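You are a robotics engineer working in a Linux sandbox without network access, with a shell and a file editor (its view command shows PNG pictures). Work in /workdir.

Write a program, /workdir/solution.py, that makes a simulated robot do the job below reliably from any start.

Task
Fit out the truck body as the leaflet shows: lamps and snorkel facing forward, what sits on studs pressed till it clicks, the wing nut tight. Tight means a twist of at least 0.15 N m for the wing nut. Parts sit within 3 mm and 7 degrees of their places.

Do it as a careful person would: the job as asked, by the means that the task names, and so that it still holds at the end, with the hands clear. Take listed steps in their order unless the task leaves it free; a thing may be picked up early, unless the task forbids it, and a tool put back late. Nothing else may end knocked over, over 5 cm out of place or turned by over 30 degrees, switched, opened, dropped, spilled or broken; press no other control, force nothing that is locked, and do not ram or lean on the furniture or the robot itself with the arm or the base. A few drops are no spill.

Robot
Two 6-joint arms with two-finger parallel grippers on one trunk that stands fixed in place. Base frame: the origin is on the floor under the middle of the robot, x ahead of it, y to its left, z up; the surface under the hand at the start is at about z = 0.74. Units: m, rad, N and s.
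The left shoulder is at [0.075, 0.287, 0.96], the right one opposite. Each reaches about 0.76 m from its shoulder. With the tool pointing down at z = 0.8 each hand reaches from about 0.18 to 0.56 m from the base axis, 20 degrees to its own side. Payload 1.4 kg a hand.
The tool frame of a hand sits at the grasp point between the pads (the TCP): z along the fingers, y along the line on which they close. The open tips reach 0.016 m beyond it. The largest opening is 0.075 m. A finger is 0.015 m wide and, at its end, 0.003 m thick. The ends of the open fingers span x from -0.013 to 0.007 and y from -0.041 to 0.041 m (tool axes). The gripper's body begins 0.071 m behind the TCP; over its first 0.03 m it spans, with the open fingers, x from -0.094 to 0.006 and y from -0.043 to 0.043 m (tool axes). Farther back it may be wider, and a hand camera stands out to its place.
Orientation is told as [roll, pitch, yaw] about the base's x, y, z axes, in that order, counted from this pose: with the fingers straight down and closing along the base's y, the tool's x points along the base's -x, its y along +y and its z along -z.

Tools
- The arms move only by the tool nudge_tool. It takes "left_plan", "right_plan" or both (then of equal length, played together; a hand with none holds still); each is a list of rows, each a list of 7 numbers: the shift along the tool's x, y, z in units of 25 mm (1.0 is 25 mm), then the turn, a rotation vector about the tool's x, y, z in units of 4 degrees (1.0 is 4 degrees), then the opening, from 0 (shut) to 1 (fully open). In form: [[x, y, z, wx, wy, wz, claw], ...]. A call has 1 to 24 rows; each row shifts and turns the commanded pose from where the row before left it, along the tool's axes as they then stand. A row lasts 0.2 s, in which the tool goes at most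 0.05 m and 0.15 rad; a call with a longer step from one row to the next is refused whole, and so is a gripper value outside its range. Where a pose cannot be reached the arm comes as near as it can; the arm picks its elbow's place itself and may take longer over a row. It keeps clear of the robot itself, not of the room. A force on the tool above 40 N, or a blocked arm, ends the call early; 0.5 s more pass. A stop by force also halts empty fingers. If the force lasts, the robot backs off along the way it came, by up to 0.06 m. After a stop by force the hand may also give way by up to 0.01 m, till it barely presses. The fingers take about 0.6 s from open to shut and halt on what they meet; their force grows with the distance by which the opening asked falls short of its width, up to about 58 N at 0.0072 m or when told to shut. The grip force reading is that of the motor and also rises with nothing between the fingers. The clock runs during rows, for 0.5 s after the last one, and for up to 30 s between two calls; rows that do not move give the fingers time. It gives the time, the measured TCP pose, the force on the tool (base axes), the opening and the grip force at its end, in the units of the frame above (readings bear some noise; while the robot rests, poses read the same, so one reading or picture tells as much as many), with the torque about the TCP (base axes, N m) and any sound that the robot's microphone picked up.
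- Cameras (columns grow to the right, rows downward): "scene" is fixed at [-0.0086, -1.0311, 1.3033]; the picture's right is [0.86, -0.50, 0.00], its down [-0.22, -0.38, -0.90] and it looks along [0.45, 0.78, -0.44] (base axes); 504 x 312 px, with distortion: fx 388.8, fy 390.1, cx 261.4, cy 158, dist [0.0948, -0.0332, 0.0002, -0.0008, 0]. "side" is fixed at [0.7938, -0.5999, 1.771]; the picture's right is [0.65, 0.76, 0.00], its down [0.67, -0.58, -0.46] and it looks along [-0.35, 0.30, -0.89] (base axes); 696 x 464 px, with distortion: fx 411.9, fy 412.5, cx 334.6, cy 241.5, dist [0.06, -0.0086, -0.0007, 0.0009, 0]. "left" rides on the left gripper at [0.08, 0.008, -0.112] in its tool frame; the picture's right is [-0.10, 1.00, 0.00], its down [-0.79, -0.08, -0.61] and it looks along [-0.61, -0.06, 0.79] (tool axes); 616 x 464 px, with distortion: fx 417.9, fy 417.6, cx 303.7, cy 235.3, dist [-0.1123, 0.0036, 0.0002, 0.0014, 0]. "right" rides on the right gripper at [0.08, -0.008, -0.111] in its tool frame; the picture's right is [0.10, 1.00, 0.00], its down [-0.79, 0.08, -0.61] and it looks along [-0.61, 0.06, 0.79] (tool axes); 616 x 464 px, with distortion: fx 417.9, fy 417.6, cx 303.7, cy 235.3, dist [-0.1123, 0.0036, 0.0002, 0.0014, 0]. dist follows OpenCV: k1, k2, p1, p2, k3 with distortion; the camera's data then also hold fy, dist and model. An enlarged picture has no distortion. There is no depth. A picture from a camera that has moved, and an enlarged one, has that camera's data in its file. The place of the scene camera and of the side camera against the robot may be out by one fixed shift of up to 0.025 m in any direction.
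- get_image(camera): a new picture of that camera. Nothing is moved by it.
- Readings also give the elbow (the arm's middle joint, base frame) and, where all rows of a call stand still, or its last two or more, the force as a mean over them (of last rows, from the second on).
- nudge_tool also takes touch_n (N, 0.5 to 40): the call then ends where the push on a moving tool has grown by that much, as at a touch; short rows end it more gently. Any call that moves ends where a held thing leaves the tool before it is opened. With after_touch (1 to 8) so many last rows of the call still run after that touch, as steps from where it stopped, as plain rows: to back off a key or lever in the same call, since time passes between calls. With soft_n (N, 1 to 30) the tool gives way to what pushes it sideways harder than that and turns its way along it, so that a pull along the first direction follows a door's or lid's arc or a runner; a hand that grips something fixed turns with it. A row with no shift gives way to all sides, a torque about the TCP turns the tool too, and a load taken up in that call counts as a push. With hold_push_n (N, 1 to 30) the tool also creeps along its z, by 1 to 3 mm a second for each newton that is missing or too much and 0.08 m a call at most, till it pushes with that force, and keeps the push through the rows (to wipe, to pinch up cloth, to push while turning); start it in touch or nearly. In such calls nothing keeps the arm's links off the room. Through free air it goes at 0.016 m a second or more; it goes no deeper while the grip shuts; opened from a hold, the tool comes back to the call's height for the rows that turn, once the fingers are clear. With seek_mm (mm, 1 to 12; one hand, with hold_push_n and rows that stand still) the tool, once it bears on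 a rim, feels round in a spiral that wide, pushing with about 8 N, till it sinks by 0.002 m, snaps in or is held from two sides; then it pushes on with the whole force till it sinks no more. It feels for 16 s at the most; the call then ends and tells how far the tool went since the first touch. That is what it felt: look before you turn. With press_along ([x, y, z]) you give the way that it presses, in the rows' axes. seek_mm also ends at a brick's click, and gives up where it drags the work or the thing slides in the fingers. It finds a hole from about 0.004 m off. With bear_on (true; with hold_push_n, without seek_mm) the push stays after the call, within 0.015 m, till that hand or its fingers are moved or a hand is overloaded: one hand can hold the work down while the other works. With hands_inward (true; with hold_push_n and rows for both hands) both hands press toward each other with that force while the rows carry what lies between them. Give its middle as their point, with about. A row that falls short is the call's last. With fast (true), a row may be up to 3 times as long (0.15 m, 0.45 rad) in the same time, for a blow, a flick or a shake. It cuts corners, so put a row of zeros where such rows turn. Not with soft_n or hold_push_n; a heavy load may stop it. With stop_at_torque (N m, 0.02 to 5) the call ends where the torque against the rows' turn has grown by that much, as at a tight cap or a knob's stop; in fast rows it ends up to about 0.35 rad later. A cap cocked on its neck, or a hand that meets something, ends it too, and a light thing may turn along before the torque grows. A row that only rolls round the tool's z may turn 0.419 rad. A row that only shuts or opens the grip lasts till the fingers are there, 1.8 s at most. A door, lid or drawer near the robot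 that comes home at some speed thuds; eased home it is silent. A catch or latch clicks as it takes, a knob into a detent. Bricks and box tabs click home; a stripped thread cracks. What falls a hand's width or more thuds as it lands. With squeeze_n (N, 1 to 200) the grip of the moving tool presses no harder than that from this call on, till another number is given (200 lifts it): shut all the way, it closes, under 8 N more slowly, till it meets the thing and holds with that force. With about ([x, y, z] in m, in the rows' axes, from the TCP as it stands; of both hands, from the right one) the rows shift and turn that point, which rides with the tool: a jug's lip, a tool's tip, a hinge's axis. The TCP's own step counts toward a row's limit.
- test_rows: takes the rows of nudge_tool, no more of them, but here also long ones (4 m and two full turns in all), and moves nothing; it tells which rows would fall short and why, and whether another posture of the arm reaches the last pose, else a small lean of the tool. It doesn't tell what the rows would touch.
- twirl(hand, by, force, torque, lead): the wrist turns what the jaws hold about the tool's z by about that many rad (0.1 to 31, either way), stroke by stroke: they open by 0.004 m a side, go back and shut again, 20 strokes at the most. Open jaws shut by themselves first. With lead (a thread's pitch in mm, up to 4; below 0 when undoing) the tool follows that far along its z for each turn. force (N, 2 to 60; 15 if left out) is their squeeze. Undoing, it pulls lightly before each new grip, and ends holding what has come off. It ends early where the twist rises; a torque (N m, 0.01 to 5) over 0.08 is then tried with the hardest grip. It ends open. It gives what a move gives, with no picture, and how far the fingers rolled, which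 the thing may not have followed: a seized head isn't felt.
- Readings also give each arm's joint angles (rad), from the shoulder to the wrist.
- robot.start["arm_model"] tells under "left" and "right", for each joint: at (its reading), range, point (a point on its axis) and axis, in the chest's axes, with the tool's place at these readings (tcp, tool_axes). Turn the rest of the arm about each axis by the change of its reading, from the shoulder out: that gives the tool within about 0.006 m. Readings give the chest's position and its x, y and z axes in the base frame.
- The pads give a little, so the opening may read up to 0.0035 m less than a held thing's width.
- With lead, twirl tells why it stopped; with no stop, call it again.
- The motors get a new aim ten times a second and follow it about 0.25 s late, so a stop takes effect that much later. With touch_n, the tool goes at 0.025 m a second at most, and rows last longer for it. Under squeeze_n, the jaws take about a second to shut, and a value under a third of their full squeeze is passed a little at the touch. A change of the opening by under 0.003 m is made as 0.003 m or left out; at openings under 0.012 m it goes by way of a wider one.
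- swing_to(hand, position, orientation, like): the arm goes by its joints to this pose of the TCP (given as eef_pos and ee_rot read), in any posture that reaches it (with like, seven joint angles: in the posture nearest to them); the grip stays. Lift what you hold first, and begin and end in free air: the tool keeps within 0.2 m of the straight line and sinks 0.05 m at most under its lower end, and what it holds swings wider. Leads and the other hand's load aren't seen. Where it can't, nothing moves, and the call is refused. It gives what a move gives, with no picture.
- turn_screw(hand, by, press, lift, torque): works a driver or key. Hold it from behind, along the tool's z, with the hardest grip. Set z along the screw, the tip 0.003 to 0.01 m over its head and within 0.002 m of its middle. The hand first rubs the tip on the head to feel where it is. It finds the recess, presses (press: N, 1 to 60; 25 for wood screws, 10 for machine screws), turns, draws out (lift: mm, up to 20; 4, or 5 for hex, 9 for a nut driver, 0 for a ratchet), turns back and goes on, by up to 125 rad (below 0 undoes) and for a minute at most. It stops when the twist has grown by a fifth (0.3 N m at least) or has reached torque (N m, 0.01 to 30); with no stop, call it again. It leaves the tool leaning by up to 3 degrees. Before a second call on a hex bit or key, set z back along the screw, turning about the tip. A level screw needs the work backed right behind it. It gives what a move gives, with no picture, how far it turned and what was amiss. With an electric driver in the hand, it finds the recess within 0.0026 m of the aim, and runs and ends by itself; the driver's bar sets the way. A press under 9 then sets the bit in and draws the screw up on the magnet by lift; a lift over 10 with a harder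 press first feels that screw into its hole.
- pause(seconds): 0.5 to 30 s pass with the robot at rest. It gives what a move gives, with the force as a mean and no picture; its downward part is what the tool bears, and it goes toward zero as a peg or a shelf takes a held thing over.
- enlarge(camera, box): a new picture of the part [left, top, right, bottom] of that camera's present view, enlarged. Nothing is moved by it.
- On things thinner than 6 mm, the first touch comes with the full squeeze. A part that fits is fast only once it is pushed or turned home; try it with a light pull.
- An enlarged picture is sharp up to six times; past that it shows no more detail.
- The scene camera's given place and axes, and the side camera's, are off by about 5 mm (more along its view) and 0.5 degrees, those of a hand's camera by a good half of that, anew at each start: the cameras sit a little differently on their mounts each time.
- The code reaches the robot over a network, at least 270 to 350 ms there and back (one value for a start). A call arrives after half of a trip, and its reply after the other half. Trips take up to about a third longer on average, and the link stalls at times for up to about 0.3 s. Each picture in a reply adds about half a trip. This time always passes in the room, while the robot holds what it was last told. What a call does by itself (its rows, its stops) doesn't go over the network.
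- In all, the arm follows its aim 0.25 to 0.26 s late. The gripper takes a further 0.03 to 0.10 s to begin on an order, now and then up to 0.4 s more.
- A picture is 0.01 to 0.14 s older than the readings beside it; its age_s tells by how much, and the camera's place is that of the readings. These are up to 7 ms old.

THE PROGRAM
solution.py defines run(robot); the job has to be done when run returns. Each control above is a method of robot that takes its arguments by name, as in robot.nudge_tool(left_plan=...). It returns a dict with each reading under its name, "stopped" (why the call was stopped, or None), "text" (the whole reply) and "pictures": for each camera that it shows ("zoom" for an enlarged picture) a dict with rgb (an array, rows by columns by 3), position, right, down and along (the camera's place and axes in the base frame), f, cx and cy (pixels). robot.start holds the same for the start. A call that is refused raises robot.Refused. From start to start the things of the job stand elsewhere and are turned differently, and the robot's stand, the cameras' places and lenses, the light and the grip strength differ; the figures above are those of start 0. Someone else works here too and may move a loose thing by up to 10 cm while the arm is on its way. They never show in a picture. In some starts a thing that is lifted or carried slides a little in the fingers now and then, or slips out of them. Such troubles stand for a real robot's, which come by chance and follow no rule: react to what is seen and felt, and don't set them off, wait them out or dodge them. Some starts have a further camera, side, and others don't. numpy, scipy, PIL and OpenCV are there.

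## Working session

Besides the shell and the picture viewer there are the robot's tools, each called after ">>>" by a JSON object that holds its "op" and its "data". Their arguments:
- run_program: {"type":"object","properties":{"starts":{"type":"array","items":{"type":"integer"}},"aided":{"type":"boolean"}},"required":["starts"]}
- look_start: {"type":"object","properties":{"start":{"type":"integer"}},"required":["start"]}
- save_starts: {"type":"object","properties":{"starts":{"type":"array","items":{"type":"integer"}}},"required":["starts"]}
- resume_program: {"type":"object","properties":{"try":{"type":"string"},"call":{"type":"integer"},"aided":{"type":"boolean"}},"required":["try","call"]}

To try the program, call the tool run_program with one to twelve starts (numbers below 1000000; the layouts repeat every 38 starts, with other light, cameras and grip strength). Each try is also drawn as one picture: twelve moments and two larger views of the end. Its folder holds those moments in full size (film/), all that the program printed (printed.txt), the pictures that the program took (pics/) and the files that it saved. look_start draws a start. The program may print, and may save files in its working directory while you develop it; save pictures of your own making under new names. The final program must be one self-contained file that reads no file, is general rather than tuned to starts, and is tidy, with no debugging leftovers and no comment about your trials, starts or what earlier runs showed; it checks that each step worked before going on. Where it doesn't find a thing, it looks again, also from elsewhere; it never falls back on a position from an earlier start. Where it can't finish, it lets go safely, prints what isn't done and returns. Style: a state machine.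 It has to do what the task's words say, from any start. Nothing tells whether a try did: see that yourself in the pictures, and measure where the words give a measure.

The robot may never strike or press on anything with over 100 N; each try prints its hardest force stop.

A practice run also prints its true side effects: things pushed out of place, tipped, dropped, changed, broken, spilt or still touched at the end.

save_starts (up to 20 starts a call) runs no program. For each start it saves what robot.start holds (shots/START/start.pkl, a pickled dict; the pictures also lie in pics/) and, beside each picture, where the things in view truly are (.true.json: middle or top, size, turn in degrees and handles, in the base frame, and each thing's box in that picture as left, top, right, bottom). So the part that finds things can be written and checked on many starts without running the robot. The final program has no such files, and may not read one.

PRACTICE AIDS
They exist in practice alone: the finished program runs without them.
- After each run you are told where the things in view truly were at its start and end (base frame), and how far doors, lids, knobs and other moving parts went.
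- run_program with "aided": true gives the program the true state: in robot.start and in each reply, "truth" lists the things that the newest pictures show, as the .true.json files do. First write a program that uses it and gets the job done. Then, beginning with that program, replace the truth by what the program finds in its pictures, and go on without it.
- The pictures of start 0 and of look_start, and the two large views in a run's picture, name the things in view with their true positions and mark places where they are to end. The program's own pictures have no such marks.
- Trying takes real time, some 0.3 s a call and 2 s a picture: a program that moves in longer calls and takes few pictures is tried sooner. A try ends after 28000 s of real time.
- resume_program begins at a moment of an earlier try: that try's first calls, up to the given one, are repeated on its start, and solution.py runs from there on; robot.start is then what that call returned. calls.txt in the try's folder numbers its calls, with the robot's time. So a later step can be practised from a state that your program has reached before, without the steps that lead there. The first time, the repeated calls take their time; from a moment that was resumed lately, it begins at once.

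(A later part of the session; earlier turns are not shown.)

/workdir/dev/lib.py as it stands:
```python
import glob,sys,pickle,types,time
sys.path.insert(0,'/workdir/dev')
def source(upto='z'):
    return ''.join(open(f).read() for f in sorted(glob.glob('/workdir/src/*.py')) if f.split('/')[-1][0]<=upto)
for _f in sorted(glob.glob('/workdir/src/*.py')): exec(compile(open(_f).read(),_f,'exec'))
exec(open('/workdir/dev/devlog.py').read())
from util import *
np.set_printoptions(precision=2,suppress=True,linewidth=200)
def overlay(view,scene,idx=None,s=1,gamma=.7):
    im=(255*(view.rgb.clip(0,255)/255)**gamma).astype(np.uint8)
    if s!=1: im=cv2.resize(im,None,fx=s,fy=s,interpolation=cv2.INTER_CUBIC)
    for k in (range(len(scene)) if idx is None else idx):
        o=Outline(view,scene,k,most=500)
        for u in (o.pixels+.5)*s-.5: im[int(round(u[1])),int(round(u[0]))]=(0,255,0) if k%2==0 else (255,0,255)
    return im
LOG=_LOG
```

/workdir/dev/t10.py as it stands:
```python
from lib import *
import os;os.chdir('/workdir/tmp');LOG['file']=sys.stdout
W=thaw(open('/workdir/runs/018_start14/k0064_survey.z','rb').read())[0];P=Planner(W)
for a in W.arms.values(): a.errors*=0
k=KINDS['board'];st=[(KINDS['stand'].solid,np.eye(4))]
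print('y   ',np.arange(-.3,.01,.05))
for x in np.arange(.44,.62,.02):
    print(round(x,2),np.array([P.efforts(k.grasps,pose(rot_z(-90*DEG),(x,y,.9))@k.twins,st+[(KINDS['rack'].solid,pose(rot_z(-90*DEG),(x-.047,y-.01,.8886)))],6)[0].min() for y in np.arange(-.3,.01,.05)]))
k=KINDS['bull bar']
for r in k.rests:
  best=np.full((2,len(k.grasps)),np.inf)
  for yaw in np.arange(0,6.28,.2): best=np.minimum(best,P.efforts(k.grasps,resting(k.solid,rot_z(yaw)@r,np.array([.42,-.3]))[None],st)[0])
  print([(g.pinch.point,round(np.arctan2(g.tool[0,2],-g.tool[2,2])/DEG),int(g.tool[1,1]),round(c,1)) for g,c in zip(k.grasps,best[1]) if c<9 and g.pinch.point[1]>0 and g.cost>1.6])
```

```bash
cd /workdir; cat src/i_plan.py; cat tmp/dryA.out tmp/dryB.out
```

```text
# ---------------------------------------------------------------- choosing hands, grasps and ways round

BACK_OFF = 0.04
GAZE = np.array([-0.61, 0, 0.79])  # of a hand's camera, in the tool's axes
ARMS_LENGTH = 0.57  # how far from its shoulder a hand works on the table with ease
REGRASP = 1.5  # what it costs to put a thing down and take it anew
BULKY = {'leaflet': 999, 'rack': 4, 'pallet': 1.5, 'tyre': 1.5, 'bull bar': 1.5}  # and to put some things aside
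AWKWARD = {'board': 2, 'snorkel': 0.5, 'cooler': 0.5, 'nut': 0.3}  # how much the hardest steps count in placing the truck
WINGS = Pinch((0, 0, 0), Y, 36, ())  # the fingers' way round the nut's wings
ROUND_THE_NUT = Grasps(Grasp(WINGS, pose(rot_y(tilt * DEG) @ DOWN, 5.5 * MM * Z) @ shift(-0.016 * Z), abs(tilt) / 12) for tilt in (0, 6, -6, 12, -12))


@dataclasses.dataclass
class Move:
    """A thing, as turned by one of its twins, is taken to a place: on its base, or on the table if there is none."""
    thing: Thing
    twin: np.ndarray
    arm: Arm
    grasp: Grasp
    place: np.ndarray
    base: Thing = None
    origin: np.ndarray = None  # where on the table it came from


def lean(tools):
    return np.arccos(np.clip(-tools[..., 2, 2], -1, 1))


def heading_of(place):
    return np.arctan2(place[1, 0], place[0, 0])


def slide(start, end, pitch):
    """Poses about so far apart that lead from one pose on the table to another."""
    step = np.r_[end[:3, 3] - start[:3, 3], vector_of(end[:3, :3] @ start[:3, :3].T)]
    count = 1 + int((norm(step[:3]) + 0.2 * norm(step[3:])) / pitch)
    return displaced(start, np.arange(1, count + 1)[:, None] / count * step)


def lies_on(thing, pallet):
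    return clearance(placed(shift(-0.008 * Z) @ thing.pose, thing.solid.balls), [(pallet.solid, pallet.pose)], 0) < 0.004 and thing.middle[2] > PALLET_Z


def on_post(nut, truck):
    beside, above, tilt = nut.misfit(truck.pose @ seats_of(JOB[-1])[0])
    return nut.parent is truck and beside < 5 * MM and above < 11 * MM and tilt < 15 * DEG


def cheapest(options, costs):
    """The option with the least sum of costs. Each option's costs are worked out one by one, and only as long as it may win."""
    pending = [costs(option) for option in options]
    totals = np.array([next(terms) for terms in pending], float)
    while (term := next(pending[totals.argmin()], None)) is not None:
        totals[totals.argmin()] += term
    return options[totals.argmin()]


def strain(arm, tools, rise, fine, force):
    """What it costs an arm to work at each of some tool poses: infinite where it cannot get there, back off and rise."""
    costs = np.full(len(tools), np.inf)
    rough, margins = backward(arm.hand, tools)
    near = np.flatnonzero(margins > -0.25)
    if len(near):
        at = displaced(tools[near], -arm.errors @ arm.effects(rough[near])[1])
        postures, margins = backward(arm.hand, np.stack([at, at @ shift(-0.025 * Z), shift(rise * Z) @ at], 1))
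        margins = (margins + (0, 0.03, 0.03)).min(1)
        good = (margins > 0.06) & (np.abs(postures - postures[:, :1]).max((1, 2)) < 0.6)
        costs[near] = np.where(good, np.clip(1.3 - margins / 0.2, 0, None), np.inf)
        shy = np.minimum(shyness(at[good]), shyness(at[good] @ shift(-BACK_OFF * Z)) + 0.002)
        costs[near[good]] += np.where(shy > 0, np.clip(1.5 - shy / 0.01, 0, None), np.inf)
        elbow = np.maximum(postures[:, 0, 2] - BEND, 0.1)  # a stretched arm is unsteady
        costs[near] += np.where(elbow > 0.4, (0.62 / elbow) ** 3, np.inf) if fine else (0.35 / elbow) ** 2
        if fine:  # and a wrist far from over the work gives way to a push
            points, axes, _ = chain(arm.hand, postures[:, 0])
            ways = np.cross(axes, at[:, None, :3, 3] - points)
            strongest = LONGEST_LEAD / norm((ways * ways[..., 2:] / STIFFNESS[:, None]).sum(1), axis=1)
            costs[near] += np.clip((np.abs(ways[:, 3:5, 2]).max(1) - 0.13) / 0.04, 0, None) + np.clip((force - strongest) / 4, 0, 2.5)
            costs[near] += np.clip((0.6 + at[:, 2, :3] @ GAZE) / 0.25, 0, 1.2)  # a camera that looks level shows little of the truck
    return costs + (lean(tools) / ((38 if fine else 70) * DEG)) ** 2


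def tightness(spaces, places, obstacles):
    """What it costs to squeeze the hand in between other things."""
    room = clearance(placed(places, spaces), obstacles, TABLE_Z + 0.2 * MM, 0.003)
    return np.where(room > 0.6 * MM, 1 - room / 0.003, np.inf)


class Planner:
    def __init__(self, world):
        self.world, self.arms, self.random = world, list(world.arms.values()), np.random.default_rng(0)
        self.shunned = []   # arms and tool poses at which something went wrong
        self.reserved = []  # solids and poses where nothing may be put down
        self.stubborn = collections.Counter()  # how often each thing could not be put aside

    def costs(self, grasps, places, obstacles, entry=None, force=0):
        """For each arm, pose and grasp, what it costs to take or leave a thing; with an entry, on studs that high, pushing with a force."""
        tools = (places[:, None] @ grasps.tools).reshape(-1, 4, 4)
        lowest = np.array([(grasps.sweeps @ np.float32([*place[2, :3], -1])).min(1) + place[2, 3] for place in places]).ravel()
        costs, which = np.full((len(self.arms), len(tools)), np.inf), np.flatnonzero((lean(tools) < 75 * DEG) & (lowest > TABLE_Z))
        for row, arm in zip(costs, self.arms):
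            row[which] = strain(arm, tools[which], 0.015 + (entry or 0) * MM, entry is not None, force)
        which = np.flatnonzero(np.isfinite(costs).any(0))
        if len(which):
            costs[:, which] += tightness(grasps.sweeps[which % len(grasps)], places[which // len(grasps)], obstacles)
        for row, arm in zip(costs, self.arms):
            which = np.flatnonzero(np.isfinite(row))
            if len(which):
                row[which[clearance(link_balls(arm.hand, backward(arm.hand, tools[which])[0]), obstacles[:-1]) < 0.012]] = np.inf
        for arm, tool in self.shunned:
            costs[self.arms.index(arm)] += 1.5 * np.exp(-(((tools - tool) / (0.6, 0.6, 0.6, 0.03)) ** 2).sum((1, 2)))
        lopsided = np.array([grasp.pinch.lopsided and entry is not None for grasp in grasps])
        return costs.reshape(len(self.arms), len(places), len(grasps)) + 3 * REGRASP * lopsided

    def efforts(self, *task):
        """For each arm and grasp, the least of these costs, and at which pose that is."""
        costs = self.costs(*task)
        return costs.min(1), costs.argmin(1)

    def strokes(self, seat, obstacles):
        """The cost of the easiest stroke that turns the nut on, its arm, the tool's pose at its start, and its angle."""
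        places, lengths = seat @ spins(24)[::-1], np.arange(7, 13)
        costs = self.costs(ROUND_THE_NUT, places, obstacles, 0) + ROUND_THE_NUT.costs
        costs = np.array([np.max([np.roll(costs, -k, 1) for k in range(length + 1)], 0) + (12 - length) / 4 for length in lengths])
        length, arm, start, grasp = np.unravel_index(costs.argmin(), costs.shape)
        return costs.min(), self.arms[arm], places[start] @ ROUND_THE_NUT.tools[grasp], lengths[length] * 15 * DEG

    def rough_grasps(self, thing):
        def feasible(tools):
            low = placed(tools, hand_balls(0.02)[::3]) @ (0, 0, 1, -1)
            return (low.min(1) > thing.bottom - 3 * MM) & (np.max([backward(hand, tools)[1] for hand in HANDS], 0) > -0.1)
        return thing.kind.rough_grasps(thing.pose, feasible, self.random)

    def scattered(self, solid, lies, farthest=ARMS_LENGTH, both=False):
        """Poses of a solid all over the table, so far from a shoulder at most, or from both."""
        axes, low, high = self.world.table()
        spots = carry(axes, np.c_[self.random.uniform(low, high, (12000, 2)), np.zeros(12000)])
        reach = np.sort(from_shoulders(spots))
        spots = spots[(reach[:, 0] > 0.17) & (reach[:, int(both)] < farthest)]
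        return resting(solid, turns(2, self.random.uniform(0, 2 * np.pi, len(spots))) @ np.array(lies)[self.random.integers(len(lies), size=len(spots))], spots)

    def around(self, solid, places):
        """Poses of a solid on the table that are close to some others."""
        places = np.array(places)[self.random.integers(len(places), size=400)]
        spots = places[:, :3, :3] @ solid.middle + places[:, :3, 3] + self.random.normal(0, 0.035, (len(places), 3))
        return resting(solid, turns(2, self.random.normal(0, 0.3, len(places))) @ places[:, :3, :3], spots)

    def free(self, kind, places, obstacles, count):
        """So many of some poses at which a kind of thing lies free on the table, each with what it costs if narrow, near the edge or unsteady."""
        found = []
        for some in np.array_split(places, 1 + len(places) // 400):
            balls = placed(some, kind.solid.balls[:60])
            room, brink = clearance(balls, obstacles + self.reserved, 0, 0.035), self.world.inland(balls[..., :3]).min(1) + 0.3 * kind.solid.radius
            good = (brink > 0.025) & (room > 0.014)
            found += zip(some[good], (1 - room / 0.035 + (4 - brink / 0.016).clip(0) + 8 * bool(kind.rolls) * (some[:, 2, 2] < 0.5))[good])
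            if len(found) >= count:
                break
        return found[:count]

    def route(self, things, final, direct=True):
        """The first move of the easiest way for one of some like things to a goal that costs each arm and grasp so much.

        The move has no place if it goes straight there."""
        kind, holding = things[0].kind, things[0].kind.grasps.costs
        takings, twins = map(np.array, zip(*[self.efforts(kind.grasps, thing.pose @ kind.twins, self.world.obstacles(thing), None if thing.parent is None else kind.entry)
                                             for thing in things]))
        leavings, places, further = [final], [None], np.zeros(1)
        totals = (takings + holding + final)[None] + (0 if direct else np.inf)
        obstacles, lies = self.world.obstacles(*things[:len(things) == 1]), kind.leavings
        for turn in range(10):
            if totals.min() < (REGRASP + final.min() + 1 if turn % 3 or turn < 6 else np.inf) or not np.isfinite(final.min() + (turn > 1 and takings.min())):
                break
            best = [places[k] for k in np.argsort(totals.min((1, 2, 3))[1:])[:5] + 1 if np.isfinite(totals[k].min())]
            lies = lies + [settled(kind, thing.pose)[:3, :3] for thing in things] * (turn == 5)
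            tries = self.around(kind.solid, best) if best and turn % 3 else self.scattered(kind.solid, lies, ARMS_LENGTH + 0.012 * turn, direct and turn % 2)
            for place, narrow in self.free(kind, tries, obstacles, 30 if best and turn else 60):
                leavings.append(self.efforts(kind.grasps, place[None], obstacles + self.reserved[-1:])[0] + narrow / 4)
                places.append(place)
            stack = np.array(leavings)
            hops = [((leaving + holding)[np.isfinite(leaving)] + stack[:, np.isfinite(leaving)]).min(1, initial=np.inf) for leaving in leavings]
            further = dijkstra(np.array(hops) + REGRASP, indices=0)
            totals = takings + holding + (stack + further[:, None, None])[:, None]
            totals[0] += 0 if direct else np.inf
        where, which, arm, grasp = np.unravel_index(totals.argmin(), totals.shape)
        log('PLAN', things[0].name, 'direct', totals[0].min(), 'best', totals.min(), 'further', further[where], 'take', takings.min(), 'final', final.min(), len(places))  # dev
        if np.isfinite(totals.min()):
            return Move(things[which], kind.twins[twins[which, arm, grasp]], self.arms[arm], kind.grasps[grasp], places[where])
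        stuck = [thing for thing, taking in zip(things, takings) if not np.isfinite(taking + np.array(leavings)[1:]).any()]
        if not stuck or not np.isfinite(final.min()):
            raise Trouble(f'no way to move the {things[0].name} was found')
        return self.rescue(stuck[self.random.integers(len(stuck))], holding + (np.array(leavings) + further[:, None, None]).min(0).clip(None, 12))

    def rescue(self, thing, onward):
        """A move that takes a thing, by any rough hold, to where it can be taken properly, by a grasp that costs little from there on."""
        grasps, obstacles = self.rough_grasps(thing), self.world.obstacles(thing)
        taking = self.efforts(grasps, thing.pose[None], obstacles)[0] + grasps.costs if grasps else np.full(1, np.inf)
        if not np.isfinite(taking.min()):
            raise Trouble(f'no hold on the {thing.name} was found')
        best = taking.min(0).argsort()[:24]
        grasps, least, move = Grasps([grasps[k] for k in best]), np.inf, None
        tries = self.scattered(thing.solid, [settled(thing.kind, thing.pose)[:3, :3]], ARMS_LENGTH + 0.03)
        for count, (place, narrow) in enumerate(self.free(thing.kind, tries, obstacles, 600)):
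            costs = taking[:, best] + self.efforts(grasps, shift(8 * MM * Z) @ place[None], obstacles)[0] + narrow
            if costs.min() < least:
                costs += (self.efforts(thing.kind.grasps, place @ thing.kind.twins, obstacles + self.reserved[-1:])[0] + onward).min() - onward.min()
            if costs.min() < least:
                least, (arm, grasp) = costs.min(), np.unravel_index(costs.argmin(), costs.shape)
                move = Move(thing, np.eye(4), self.arms[arm], grasps[grasp], place)
            if move and count > 150:
                break
        log('PLAN rescue', thing.name, taking.min(), least)  # dev
        if not move:
            raise Trouble(f'no free place for the {thing.name} was found')
        return move

    def bring(self, things, goals, base=None):
        """The next move that takes one of some like things to one of some poses on a base, or on the table."""
        kind, riders = things[0].kind, [thing for thing in things if thing.parent is not None or base is None]
        final, goal = self.efforts(kind.grasps, goals if base is None else base.pose @ goals, self.world.obstacles(*riders), base and kind.entry, kind.push)
        move = self.route(riders or things, final)
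        if move.place is None:
            move.place, move.base = goals[goal[self.arms.index(move.arm), kind.grasps.index(move.grasp)]], base
        return move

    def homeward(self, thing):
        """The next move that takes a thing back to about where it stood."""
        steps = np.array(list(itertools.product((0, -0.02, 0.02), (0, -0.02, 0.02), [0], [0], [0], (0, -0.33, 0.33))))
        places = displaced(thing.home, steps[np.abs(steps).sum(1).argsort()])
        room = clearance(placed(places, thing.solid.balls), self.world.obstacles(thing), 0, 0.01)
        return self.bring([thing], (places[room > room.max() - 0.003][:, None] @ thing.kind.twins).reshape(-1, 4, 4))

    def aside(self, thing, berth):
        """A move that takes a thing off the reserved part of the table, to where it is handy later on."""
        steps = [step for step in JOB if step.name == thing.name]
        ends = berth @ seats_on_truck(steps[0]) if steps else thing.home[None]
        around = [(KINDS['truck'].solid, berth)] * len(steps[:1]) + [STAND]
        return self.route([thing], self.efforts(thing.kind.grasps, ends, around, thing.kind.entry)[0].clip(None, 3), False)

    # -------- the truck's place

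    def lane(self, truck, berth):
        """The space that the truck crosses on its way to a pose."""
        return [(KINDS['berth'].solid, place) for place in slide(truck.pose, berth, 0.03)]

    def in_lane(self, truck, berth):
        """The loose things that the truck would come close to: what lies on another first, then the biggest."""
        lane, loose = self.lane(truck, berth), [thing for thing in self.world.things if thing.parent is None and thing is not truck]
        found = [thing for thing in loose if clearance(placed(thing.pose, thing.solid.balls), lane, 0) < (0.002 if thing.name == 'leaflet' else 0.012)]
        above = [thing for thing in loose if any(one.name == 'pallet' and lies_on(thing, one) for one in found)]
        return above + sorted([thing for thing in found if thing not in above], key=lambda thing: -thing.solid.radius)

    def load(self, truck, place):
        """The truck and what is on it, were it at another pose."""
        return [(thing.solid, place @ inv(truck.pose) @ thing.pose) for thing in self.world.things if thing.rides_on(truck)]

    def eases(self, truck):
        """For each loose part, a function that tells what it costs to take it beside some solids in the truck's stead."""
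        def ease(thing, rough, solids):
            obstacles = solids + self.world.obstacles(thing, truck)
            least = self.efforts(thing.kind.grasps, thing.pose @ thing.kind.twins, obstacles)[0].min()
            if np.isfinite(least) or not rough():
                return least
            return REGRASP + (self.efforts(rough(), thing.pose[None], obstacles)[0] + rough().costs).min()
        return {thing: functools.partial(ease, thing, functools.cache(functools.partial(self.rough_grasps, thing)))
                for thing in self.world.things if thing.parent is None and any(step.name == thing.name for step in JOB)}

    def reach(self, step, place, urgency):
        """What a step costs with the truck at a pose; more for an arm to which the parts must be passed."""
        kind, obstacles = KINDS[step.name], built(place, JOB[:JOB.index(step)]) + [STAND]
        if step.name == 'nut':
            return self.strokes(place @ seats_of(step)[0], obstacles)[0]
        loose = np.reshape([thing.middle for thing in self.world.named(step.name) if thing.parent is None], (-1, 3))
        passing = REGRASP * urgency ** 2 * (from_shoulders(loose) > ARMS_LENGTH).any(0)
        return (self.efforts(kind.grasps, place @ seats_on_truck(step), obstacles, kind.entry, kind.push)[0].min(1) + passing).min()

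    def berth(self, truck, steps, urgency):
        """A pose for the truck, and the things to be moved first since they are in its way or would be hemmed in there.

        The pose frees parts that cannot be taken now, or else suits the next of some steps and the hardest ones."""
        def costs(place):
            yield -REGRASP if place is here else 3 * gap(here, place)[0] + \
                sum(BULKY.get(thing.name, 0.5) + 3 * self.stubborn[thing] ** 2 for thing in self.in_lane(truck, place))
            yield from (weight * min(self.reach(step, place, urgency if step is steps[0] else 1), 8) for step, weight in weights.items() if weight)
            yield from (min(eases[thing](self.load(truck, place)), 60) for thing in eases if not np.isfinite(now[thing]))
        here, heading, eases = truck.pose, heading_of(truck.pose), self.eases(truck)
        weights = {step: AWKWARD.get(step.name, 0) for step in steps}
        weights[steps[0]] = urgency * max(weights[steps[0]], 1)
        now = {thing: ease(self.load(truck, here)) for thing, ease in eases.items()}
        turned = rot_z(np.sign(heading) * np.clip(abs(heading), 85 * DEG, 95 * DEG))
        berth = cheapest([here] + [pose(turned, (x, y, TABLE_Z)) for x in np.arange(0.38, 0.49, 0.02) for y in np.arange(-0.24, 0.25, 0.04)], costs)
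        berth = berth if apart(here, berth, 0.02, 6 * DEG) else here
        blockers = [] if berth is here else self.in_lane(truck, berth)
        hemmed = [thing for thing, ease in eases.items() if thing not in blockers and self.stubborn[thing] < 2 and
                  ease(self.load(truck, berth) if thing.name == 'rack' else built(berth, JOB)) > now[thing] + 2 * REGRASP]
        return berth, blockers + hemmed

    def tow(self, truck, berth):
        """A move that slides the truck to a pose, or as far toward it as one hold allows."""
        grasps, places = truck.kind.grasps, np.array(slide(truck.pose, berth, 0.03))
        costs = [self.efforts(grasps, place[None], self.load(truck, place) + [STAND])[0] for place in places]
        costs = np.maximum.accumulate(np.maximum(costs, self.efforts(grasps, truck.pose[None], self.world.obstacles())[0]))
        costs += grasps.costs + (lean(grasps.tools) / (30 * DEG)) ** 4
        costs[:-1] += 3 + np.arange(len(places) - 1)[::-1, None, None] / 10
        log('PLAN tow', costs.min((1, 2)))  # dev
        if not np.isfinite(costs.min()):
            raise Trouble('no hold on the truck was found')
        far, arm, grasp = np.unravel_index(costs.argmin(), costs.shape)
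        return Move(truck, np.eye(4), self.arms[arm], grasps[grasp], places[far])

    def way_out(self, move):
        """A place on the table for what a hand holds, as it now lies in the fingers."""
        thing, grasps = move.thing, Grasps([Grasp(move.grasp.pinch, inv(move.thing.local))])
        obstacles = self.world.obstacles(thing)
        free = self.free(thing.kind, self.scattered(thing.solid, thing.kind.leavings), obstacles, 200)
        costs = np.array([narrow + self.efforts(grasps, place[None], obstacles)[0][self.arms.index(move.arm), 0] for place, narrow in free])
        if np.isfinite(costs.min(initial=np.inf)):
            return free[costs.argmin()][0]
        if move.origin is None:
            raise Trouble(f'no free place for the {thing.name} was found')
        return move.origin

    def poke(self, thing):
        """The arm, and its tool's pose on a thing, with which to press it home."""
        pokes = thing.kind.pokes
        costs = self.efforts(pokes, thing.pose[None], self.world.obstacles(), 0, thing.kind.push + 4)[0] + lean(pokes.tools) / (25 * DEG)
        if not np.isfinite(costs.min()):
            raise Trouble(f'the {thing.name} cannot be pressed')
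        arm, which = np.unravel_index(costs.argmin(), costs.shape)
        return self.arms[arm], pokes.tools[which]
```

```bash
cd /workdir; sleep 200; cat tmp/dryA.out tmp/dryB.out
```

```text
0 BAD 17 68s t2238 puts 13  winch 99 [ 0.56 -0.13]->[ 0.44 -0.2 ] tow*3 lax11*2 rescue:winch [ 0.44 -0.2 ]->[ 0.38 -0.24] {clear: no hold on the pallet was found} [ 0.44 -0.2 ]->[ 0.44 -0.24] stroke180/6
1 OK  17 50s t2376 puts 17 P cooler 99 [ 0.47 -0.15]->[ 0.38 -0.2 ] tow*2 rescue:cooler stroke180/6
19 OK  17 97s t2785 puts 21  winch 99 [ 0.41 -0.05]->[ 0.4  -0.24] rescue:lamp*2 tow*2 rescue:board rescue:case rescue:snorkel rescue:winch lax5 rescue:extinguisher stroke180/6
20 BAD 17 70s t3208 puts 27 P pallet 99 [ 0.64 -0.12]->[ 0.4 -0.2] tow*2 {choose: no way to move the board was found} [ 0.4 -0.2]->[0.38 0.24] stroke180/0 {clear: no hold on the pallet was found}*5
```

```bash
cd /workdir; grep -E "PLAN|BERTH|TROUBLE|PUT" tmp/dry20_7.txt | cut -c1-170 | sed -n '1,200p' | tail -70; cat src/e_parts.py | sed -n '150,213p'
```

```text
 626.9 PLAN rack direct 1.41 best 1.41 further 0.00 take 0.29 final 0.04 1
 705.2 PLAN lamp direct 1.91 best 1.91 further 0.00 take 0.04 final 0.08 1
 768.7 PLAN lamp direct inf best 9.05 further 8.45 take 0.04 final 0.11 211
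 803.7 PUT lamp [0.56 -0.27 0.75] lean 7.50
 842.3 PLAN lamp direct inf best 5.70 further 3.50 take 0.08 final 0.11 211
 881.1 PUT lamp [0.46 0.07 0.74] lean 52.50
 911.6 PLAN lamp direct 1.88 best 1.88 further 0.00 take 0.08 final 0.11 1
 971.0 PLAN lamp direct inf best 6.52 further 5.80 take 0.08 final 0.19 211
1008.8 PUT lamp [0.58 -0.39 0.75] lean 0.00
1035.5 PLAN lamp direct inf best 4.44 further 2.68 take 0.13 final 0.19 211
1069.3 PUT lamp [0.57 -0.13 0.74] lean 52.50
1102.2 PLAN lamp direct 1.18 best 1.18 further 0.00 take 0.13 final 0.19 1
1167.4 PLAN lamp direct inf best 7.35 further 6.05 take 0.13 final 0.25 211
1205.2 PUT lamp [0.61 -0.29 0.75] lean 30.00
1234.1 PLAN lamp direct inf best 3.54 further 1.87 take 0.32 final 0.25 211
1271.5 PUT lamp [0.41 -0.51 0.74] lean 52.50
1300.6 PLAN lamp direct 0.37 best 0.37 further 0.00 take 0.07 final 0.25 1
1366.2 PLAN board direct 1.35 best 1.35 further 0.00 take 0.52 final 0.50 1
1428.8 PLAN board direct inf best inf further 0.00 take 0.52 final 0.55 541
1428.8 TROUBLE choose no way to move the board was found
1428.8 BERTH [0.40 -0.20] [0.38 0.24] ['board', 'case', 'cooler', 'fuel can', 'extinguisher', 'nut']
1428.8 PLAN board direct inf best 4.68 further 2.85 take 0.52 final 0.05 211
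1464.6 PUT board [0.55 0.16 0.74] lean 0.00
1491.5 PLAN case direct inf best 5.21 further 4.57 take 0.08 final 0.07 211
1536.4 PUT case [0.40 -0.53 0.74] lean 30.00
1569.9 PLAN cooler direct inf best 4.96 further 3.87 take 0.05 final 0.14 211
1609.1 PUT cooler [0.50 -0.53 0.74] lean 45.00
1641.8 PLAN fuel can direct inf best 3.40 further 2.75 take 0.05 final 0.33 211
1678.2 PUT fuel can [0.59 0.27 0.74] lean 15.00
1705.7 PLAN extinguisher direct inf best 2.87 further 2.37 take 0.04 final 0.14 211
1743.9 PUT extinguisher [0.44 -0.59 0.74] lean 22.50
1778.2 PLAN nut direct inf best 4.91 further 3.74 take 0.07 final 0.06 211
1815.6 PUT nut [0.60 0.22 0.74] lean 30.00
1843.3 PLAN tow [4.71 4.61 4.51 4.46 4.36 4.44 4.70 4.95 5.37 5.33 5.24 5.16 5.09 5.04 2.14]
1940.2 BERTH [0.38 0.24] [0.38 0.24] []
1940.2 PLAN board direct 1.71 best 1.71 further 0.00 take 0.94 final 0.53 1
2000.8 PLAN case direct 6.39 best 2.31 further 2.15 take 0.06 final 0.07 61
2039.8 PUT case [0.42 -0.09 0.74] lean 7.50
2066.9 PLAN case direct 0.65 best 0.65 further 0.00 take 0.06 final 0.07 1
2137.6 PLAN snorkel direct inf best 2.43 further 1.96 take 0.26 final 0.15 121
2174.2 PUT snorkel [0.39 -0.05 0.74] lean 22.50
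2205.9 PLAN snorkel direct 0.41 best 0.41 further 0.00 take 0.09 final 0.15 1
2283.6 PLAN winch direct inf best 5.35 further 4.10 take 0.31 final 0.09 211
2319.8 PUT winch [0.41 -0.37 0.74] lean 42.00
2349.7 PLAN winch direct inf best 2.16 further 2.01 take 0.05 final 0.09 61
2387.3 PUT winch [0.43 -0.07 0.74] lean 9.00
2413.2 PLAN winch direct 0.67 best 0.67 further 0.00 take 0.08 final 0.09 1
2491.5 PLAN bull bar direct inf best 5.87 further 2.53 take 0.16 final 0.13 211
2526.7 PUT bull bar [0.43 -0.12 0.74] lean 52.50
2556.4 PLAN bull bar direct 1.03 best 1.03 further 0.00 take 0.08 final 0.13 1
2627.5 PLAN water can direct 0.56 best 0.56 further 0.00 take 0.28 final 0.26 1
2687.7 PLAN fuel can direct 2.41 best 2.41 further 0.00 take 0.37 final 0.33 1
2749.1 PLAN cooler direct 5.21 best 2.56 further 2.19 take 0.19 final 0.14 121
2786.1 PUT cooler [0.39 -0.06 0.74] lean 0.00
2820.7 PLAN cooler direct 0.60 best 0.60 further 0.00 take 0.08 final 0.14 1
2891.6 PLAN extinguisher direct 1.24 best 1.24 further 0.00 take 0.13 final 0.21 1
2967.1 PLAN tyre direct 3.86 best 3.48 further 1.93 take 0.71 final 0.06 211
3004.3 PUT tyre [0.42 -0.15 0.74] lean 45.00
3045.3 PLAN tyre direct 0.43 best 0.43 further 0.00 take 0.05 final 0.06 1
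3115.0 BERTH [0.38 0.24] [0.38 0.24] []
3115.0 PLAN nut direct 1.63 best 1.63 further 0.00 take 0.50 final 0.06 1
3207.9 PLAN pallet direct inf best inf further 0.00 take inf final 0.15 121
3207.9 TROUBLE clear no hold on the pallet was found
3207.9 PLAN pallet direct inf best inf further 0.00 take inf final 0.15 121
3207.9 TROUBLE clear no hold on the pallet was found
3207.9 PLAN pallet direct inf best inf further 0.00 take inf final 0.15 121
3207.9 TROUBLE clear no hold on the pallet was found
3207.9 PLAN pallet direct inf best inf further 0.00 take inf final 0.15 121
3207.9 TROUBLE clear no hold on the pallet was found
3207.9 PLAN pallet direct inf best inf further 0.00 take inf final 0.15 121
    return Kind(lambda: can(paint), pinches, 2, ((0, 17), (0, -17)), 14)


def round_pinches(point, axis, about, angles, width, depths, cost=0.0):
    """Pinches on something round, whose axes are turned about it by some degrees."""
    return [Pinch(point, rot_of(about * angle * DEG) @ axis, width, depths, cost + abs(angle) / 60) for angle in angles]


ROLL = 18 * DEG  # by which the nut rolls till a wing touches the table
KINDS = {
    'leaflet': Kind(leaflet, wobble=0.03), 'stand': Kind(stand), 'berth': Kind(lambda: [(slab(486, 194, 0, 150), 'tan', 'none')]),
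    'truck': Kind(truck, [Pinch((x, side * 92.4, 80), Y, 5, (13, 10, 7), (-x - 100) / 50) for x in (-105, -125) for side in SIDES] +
                  [Pinch((-228.9, y, 80), X, 5, (13, 10), 4) for y in (-60, 0, 60)], wobble=0.03),
    'pallet': Kind(pallet, [Pinch((side * 16, 0, 9), X, 7, (3.5, 2)) for side in SIDES], 2),
    'rack': Kind(rack, [pinch for x in (-25, 0, 22) for side in SIDES for pinch in
                        round_pinches((x, side * 76.8, 29.3), Y, X, (0, 25, -25, 45, -45), 5.6, (12, 7), abs(x) / 40)],
                 pegs=((31.6, 48), (31.6, -48), (-52.7, 58), (-52.7, -58)), crown=(-10, 0, 11.3), push=24),
    'lamp': Kind(lamp, round_pinches((2.5, 0, 18.6), Y, X, (0, 15, -15, 30, -30), 20, (7, 5, 3)) +
                 [Pinch((0, 0, 18.6), X, 14, (7, 4), 0.2), Pinch((2, 0, 14.3), Z, 28.6, (6, 3), 1)],
                 crown=(3, 0, 28.6), push=17, rests=(rot_y(-90 * DEG), UPRIGHT)),
    'board': Kind(board, [Pinch((0, 0, 5), Y, 28, (4, 3))], 2, ((29, 0), (-29, 0)), crown=(0, 0, 7.6), push=24, ends=((25, 0, 5),)),
    'case': Kind(case, [Pinch((0, 0, 21), Y, 36, (10, 6)), Pinch((0, 0, 21), X, 57, (10, 6))], 2, ((16, 0), (-16, 0)), crown=(0, 0, 28), push=24),
    'snorkel': Kind(snorkel, [Pinch((0, 0, z), rot_z(a * DEG) @ X, 11.4, (7, 4, 2), cost) for z, cost in ((22, 0), (42, 0.2)) for a in (0, 45, 90, 135)] +
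                    [Pinch((0, 0, 63), Y, 10.4, (10, 6), 0.2)], crown=(2, 0, 70.2), push=24, rests=(rot_x(93 * DEG), rot_x(-93 * DEG), UPRIGHT), wobble=1, ends=((0, 0, 6),)),
    'winch': Kind(winch, [Pinch((0, 0, 18), Y, 46, (9, 5, 3)), Pinch((0, 0, 17), X, 19.7, (7, 5), 0.3), Pinch((0, 0, 13), Z, 26, (7, 4), 0.7)],
                  2, ((0, 14), (0, -14)), crown=(0, 0, 26), push=24, rests=(rot_y(93 * DEG), UPRIGHT), wobble=1, topples=18),
    'bull bar': Kind(bull_bar, round_pinches((0, 0, 72.1), X, Y, (20, -20), 8, (10, 6)) +
                     [Pinch((0, 0, 72.1), X, 8, (10, 6), 1.3), Pinch((0, 0, 40.5), Z, 5, (5, 3), 0.5)] +
                     [Pinch((0, side * 62, z), Y, 8, (6, 4, 2), 1, lopsided=True) for side in SIDES for z in (19, 27, 48)],
                     2, ((0, 62), (0, -62)), crown=(0, 0, 76.1), push=24, rests=(rot_y(96 * DEG), UPRIGHT)),
    'water can': can_kind('blue'), 'fuel can': can_kind('red'),
    'cooler': Kind(cooler, [Pinch((0, 0, 28), Y, 50.5, (10, 6)), Pinch((0, 0, 28), X, 35, (10, 6))], 2, ((0, 14), (0, -14)), crown=(0, 0, 36.3), push=24),
    'extinguisher': Kind(extinguisher, [Pinch((0, 0, 28), Y, 13.6, (8, 5, 2))], 12, entry=14),
    'tyre': Kind(tyre, [Pinch((0, 0, 28), Y, 16, (6, 4))], 12, entry=42, ends=((35, 0, 27),)),
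    'nut': Kind(wing_nut, [Pinch((0, 0, 13), Y, 31.6, (6, 4, 3, 1.5), 0.3), Pinch((0, 0, 6), X, 13.6, (3.5, 2))] +
                [Pinch((-3, 0, 13), rot_z(side * ROLL / 2) @ Y, 31.6, (4, 3, 2, 1), 0.7, 37.5, True) for side in SIDES],
                2, entry=9, rests=(rot_y(90 * DEG), UPRIGHT), wobble=5, topples=26, rolls=[rot_y(90 * DEG) @ rot_z(side * ROLL) for side in SIDES], ends=((0, 0, 6),)),
}

STAND = (KINDS['stand'].solid, np.eye(4))
Step = collections.namedtuple('Step', 'name base at')  # a kind, what it goes on, and where (mm)

JOB = [Step('rack', 'truck', (-7.9, 0, 148.1)),
       *[Step('lamp', 'rack', (59.4, y, 11.3)) for y in (57, 19, -19, -57)],
       *[Step('board', 'rack', (-10.5, y, 11.3)) for y in (47, -47)],
       Step('case', 'rack', (-10.4, 0, 11.3)), Step('snorkel', 'truck', (96.4, -79.9, 85.8)),
       Step('winch', 'truck', (226.9, 0, 34.5)), Step('bull bar', 'truck', (226.9, 0, 34.5)),
       Step('water can', 'truck', (-186.3, -52, 62.3)), Step('fuel can', 'truck', (-208.3, -52, 62.3)),
       Step('cooler', 'truck', (-112.7, -50, 62.3)), Step('extinguisher', 'truck', (-157.4, -51.9, 62.3)),
       Step('tyre', 'truck', (-156.6, 38.1, 62.3)), Step('nut', 'truck', (-156.6, 38.1, 95.3))]


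def seats_of(step):
    """The poses on its base at which a step's part is in its place."""
    return shift(np.multiply(step.at, MM)) @ (spins(12) if step.name == 'nut' else KINDS[step.name].twins)


def seats_on_truck(step):
    return (seats_of(JOB[0]) if step.base == 'rack' else np.eye(4)) @ seats_of(step)


def built(place, steps):
    """The solids and poses of a truck at a pose that has the parts of some steps on it."""
    return [(KINDS['truck'].solid, place)] + [(KINDS[step.name].solid, place @ seats_on_truck(step)[0]) for step in steps]
```

```bash
cd /workdir; cat tmp/t10.py | head -30; cat tmp/dryA.out tmp/dryB.out; free -m
```

```text
exec(open('/workdir/dev/lib.py').read())
import re,glob
for run in ['045_start7','046_start13','046_start7','054_start8','055_start44','055_start48','055_start53','055_start55','055_start60']:
    L=open(f'runs/{run}/log.txt').read().splitlines()
    T=pickle.load(open(f'/workdir/runs/{run}/trace.pkl','rb'))
    last=None;act=None
    for l in L:
        if ' TAKE ' in l: take=l[:34]
        if '  shut' in l: last=l[:32]
        if re.search(' (FIT|PUT|SCREW) |hover|landed|feel|tow',l): act=l[:26]
        if 'left the tool' in l:
            t=float(l.split()[0]);e=min(T,key=lambda e:abs(e['t']-t));h=e['hand']
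            print(run,take,'|',last,'|',act,'| t',t,forward(h,e[h][0])[:3,3].round(2), 'thud' in l)
0 BAD 17 68s t2238 puts 13  winch 99 [ 0.56 -0.13]->[ 0.44 -0.2 ] tow*3 lax11*2 rescue:winch [ 0.44 -0.2 ]->[ 0.38 -0.24] {clear: no hold on the pallet was found} [ 0.44 -0.2 ]->[ 0.44 -0.24] stroke180/6
1 OK  17 50s t2376 puts 17 P cooler 99 [ 0.47 -0.15]->[ 0.38 -0.2 ] tow*2 rescue:cooler stroke180/6
2 BAD 6 105s t1005 puts 7  lamp 99 [ 0.41 -0.04]->[ 0.4  -0.08] tow*2 rescue:lamp {choose: no hold on the board was found}*6 [ 0.4  -0.08]->[ 0.4 -0.2] rescue:board
19 OK  17 97s t2785 puts 21  winch 99 [ 0.41 -0.05]->[ 0.4  -0.24] rescue:lamp*2 tow*2 rescue:board rescue:case rescue:snorkel rescue:winch lax5 rescue:extinguisher stroke180/6
20 BAD 17 70s t3208 puts 27 P pallet 99 [ 0.64 -0.12]->[ 0.4 -0.2] tow*2 {choose: no way to move the board was found} [ 0.4 -0.2]->[0.38 0.24] stroke180/0 {clear: no hold on the pallet was found}*5
21 OK  17 58s t2819 puts 22 P bull bar 4.5 [ 0.62 -0.02]->[0.38 0.12] tow*2 stroke180/0
               total        used        free      shared  buff/cache   available
Mem:            3984         849        2984          13         433        3135
Swap:              0           0           0
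```

```bash
cd /workdir; sed -n 1,148p src/e_parts.py
```

```text
# ---------------------------------------------------------------- the parts: how each can be held, and where it belongs

@dataclasses.dataclass(eq=False)
class Pinch:
    """Where the fingers can close on a thing (mm, in its own axes)."""
    point: tuple
    axis: np.ndarray
    width: float
    depths: tuple   # how far the fingertips may reach past the point
    cost: float = 0.0
    arc: float = 180     # by how many degrees the hand may be turned about the axis
    skims: bool = False  # the fingertips have to slide on the table
    lopsided: bool = False  # it is hard to fit the thing by this hold


@dataclasses.dataclass(eq=False)
class Grasp:
    pinch: Pinch
    tool: np.ndarray
    cost: float = 0.0
    rough: bool = False  # the pads do not lie flat on the thing, which may turn between them

    @property
    def width(self):
        return self.pinch.width * MM


class Grasps(list):
    """Grasps with their poses, the spaces they need and their costs as arrays."""

    def __init__(self, grasps):
        super().__init__(grasps)
        self.tools = np.array([grasp.tool for grasp in self]).reshape(-1, 4, 4)
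        self.costs, self.widths = np.array([grasp.cost for grasp in self]), np.array([grasp.width for grasp in self])

    def sweeps(self):
        return sweeps(self.tools, self.widths + 6 * MM)

    def where(self, good):
        return Grasps(itertools.compress(self, good))


def spins(count):
    return poses(turns(2, np.arange(count) * 2 * np.pi / count), np.zeros(3))


UPRIGHT = np.eye(3)


@dataclasses.dataclass(eq=False)
class Kind:
    """What is known of a kind of thing beforehand. Lengths are in mm, in the thing's own axes."""
    pieces: object
    pinches: tuple = ()
    folds: int = 1            # it is the same again after this part of a turn about its z
    pegs: tuple = ((0, 0),)   # where studs, or the walls of a holder, first meet it
    entry: float = 6          # how high over its seat they do so
    crown: tuple = None       # where a fingertip can press it home, if it clicks
    push: float = 0           # and with how many newtons
    rests: tuple = (UPRIGHT,)  # how it usually lies on the table
    wobble: float = 0.3       # and by how many degrees it may lean from that
    topples: float = 0        # from how many degrees about its y it falls back upright when let go
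    rolls: tuple = ()         # how it lies once it has rolled, if it does not stay on its side
    ends: tuple = ()          # more points at which it can be got hold of

    def solid(self):
        return Solid(self.pieces())

    def feet(self, place):
        """Where its pegs are at a pose."""
        return carry(place, MM * np.array([(x, y, 0) for x, y in self.pegs]))

    def twins(self):
        return spins(self.folds)

    def lies(self):
        """Every way in which it can come to rest, also after a fall."""
        found, corners = [*self.rests, *self.rolls], self.solid.corners - self.solid.balls[:, :3].mean(0)
        ups = -ConvexHull(corners).equations[:, :3]
        tipped = turns(2, np.arange(8) * np.pi / 4) @ rot_x(10 * DEG) @ Z
        for up in ups[(ups @ corners.T).min(1).argsort()[::-1]]:
            lie = rot_of(unit(np.cross(up, Z) + 1e-9 * X) * np.arccos(np.clip(up[2], -1, 1)))
            steady = (tipped @ lie @ corners.T).min(1).max() < (corners @ up).min() + 0.1 * MM
            if steady and (self.twins[:, :3, :3] @ up @ np.array(found)[:, 2].T).max() < np.cos(25 * DEG):
                found.append(lie)
        return found

    @property
    def leavings(self):
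        """The ways in which it may be put down."""
        tilts = [rot_y(share * self.topples * DEG) for share in (-1, -0.5, 0.5, 1) if self.topples]
        return [*self.rests, *tilts]

    def grasps(self):
        """Every way to hold the thing that keeps the hand off the rest of it."""
        found = []
        for pinch in self.pinches:
            start = unit(np.cross(pinch.axis, X if abs(pinch.axis[0]) < 0.01 else Z if abs(pinch.axis[2]) < 0.01 else Y))
            for angle, side, depth in itertools.product(np.arange(-pinch.arc, pinch.arc, 7.5) * DEG, SIDES, pinch.depths):
                along, across = rot_of(pinch.axis * angle) @ start, side * pinch.axis
                tool = pose(np.c_[np.cross(across, along), across, along], MM * (pinch.point + along * (depth - 16)))
                found.append(Grasp(pinch, tool, pinch.cost + 1 - depth / max(pinch.depths)))
        return self.fitting(found)

    def fitting(self, grasps):
        grasps, itself = Grasps(grasps), [(self.solid, np.eye(4))]
        grasps = grasps.where(clearance(sweeps(grasps.tools, grasps.widths + 5 * MM, 0), itself, -1, MM) > 0.3 * MM)
        faces = grasps.tools[:, None] @ poses(np.eye(3), np.outer(grasps.widths / 2 + MM, SIDES)[..., None] * Y)
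        return grasps.where(clearance(placed(faces, FINGER_FACE), itself, -1, MM).min(1) > 0.2 * MM)

    def rough_grasps(self, place, feasible, random):
        """Ways to get hold of the thing at a pose from any side, among the tool poses that pass a test; if few do, also close to those."""
        ways = np.radians(list(itertools.product(range(0, 360, 15), (0, 12, -12, 24, -24), range(-56, 57, 8))))
        rotations = place[:3, :3].T @ turns(2, ways[:, 0]) @ turns(0, ways[:, 1]) @ turns(1, ways[:, 2]) @ DOWN
        points = np.unique(np.vstack([carry(twin, [pinch.point for pinch in self.pinches] + list(self.ends)) for twin in self.twins]).round(), axis=0)
        tools = np.array([poses(rotations, MM * (point + rotations[..., 2] * (depth - 16))) for point in points for depth in (6, 2)]).reshape(-1, 4, 4)
        tools = tools[feasible(place @ tools)]
        if 0 < len(tools) < 1000:
            others = displaced(random.choice(tools, 4000), random.normal(0, np.repeat((1.5 * MM, 5 * DEG), 3), (4000, 6)))
            tools = np.vstack([tools, others[feasible(place @ others)]])
        across = np.arange(-34, 35)
        pad = MM * np.float32([(x, y, z, 0) for y in across for x in (-5, 0, 5) for z in (6, 11, 15)])
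        free = clearance(placed(tools, pad).reshape(-1, len(across), 9, 4), [(self.solid, np.eye(4))], -1, MM) > 0
        found = []
        for tool, low, high in zip(tools, np.where(free & (across <= 0), across, -99).max(1), np.where(free & (across >= 0), across, 99).min(1)):
            if 4 < high - low < 64:
                point = carry(tool, MM * np.array([0, (low + high) / 2, 12]))
                pinch, slant = Pinch(point / MM, tool[:3, 1], high - low - 1, ()), abs(place[2, :3] @ tool[:3, 1])
                found.append(Grasp(pinch, tool @ shift(MM * Y * (low + high) / 2), 2 * slant + norm(point - self.solid.middle) / 0.05, True))
        return self.fitting(found)

    def pokes(self):
        """Ways to set the shut fingertips on its crown."""
        shut = Pinch(self.crown, Y, -6, ())
        leans = [rot_z(way) @ rot_y(tilt) @ rot_z(-way) for tilt in np.arange(0, 41, 10) * DEG for way in np.arange(8 if tilt else 1) * np.pi / 4]
        tools = (poses(np.array(leans), MM * np.array(self.crown))[:, None] @ spins(8) @ pose(DOWN, (0, 0, 0.016))).reshape(-1, 4, 4)
        return Grasps(Grasp(shut, shift(Z * ((self.crown[2] + 1.5) * MM - placed(tool, FINGER_BALLS)[:, 2].min())) @ tool) for tool in tools)


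def can_kind(paint):
```

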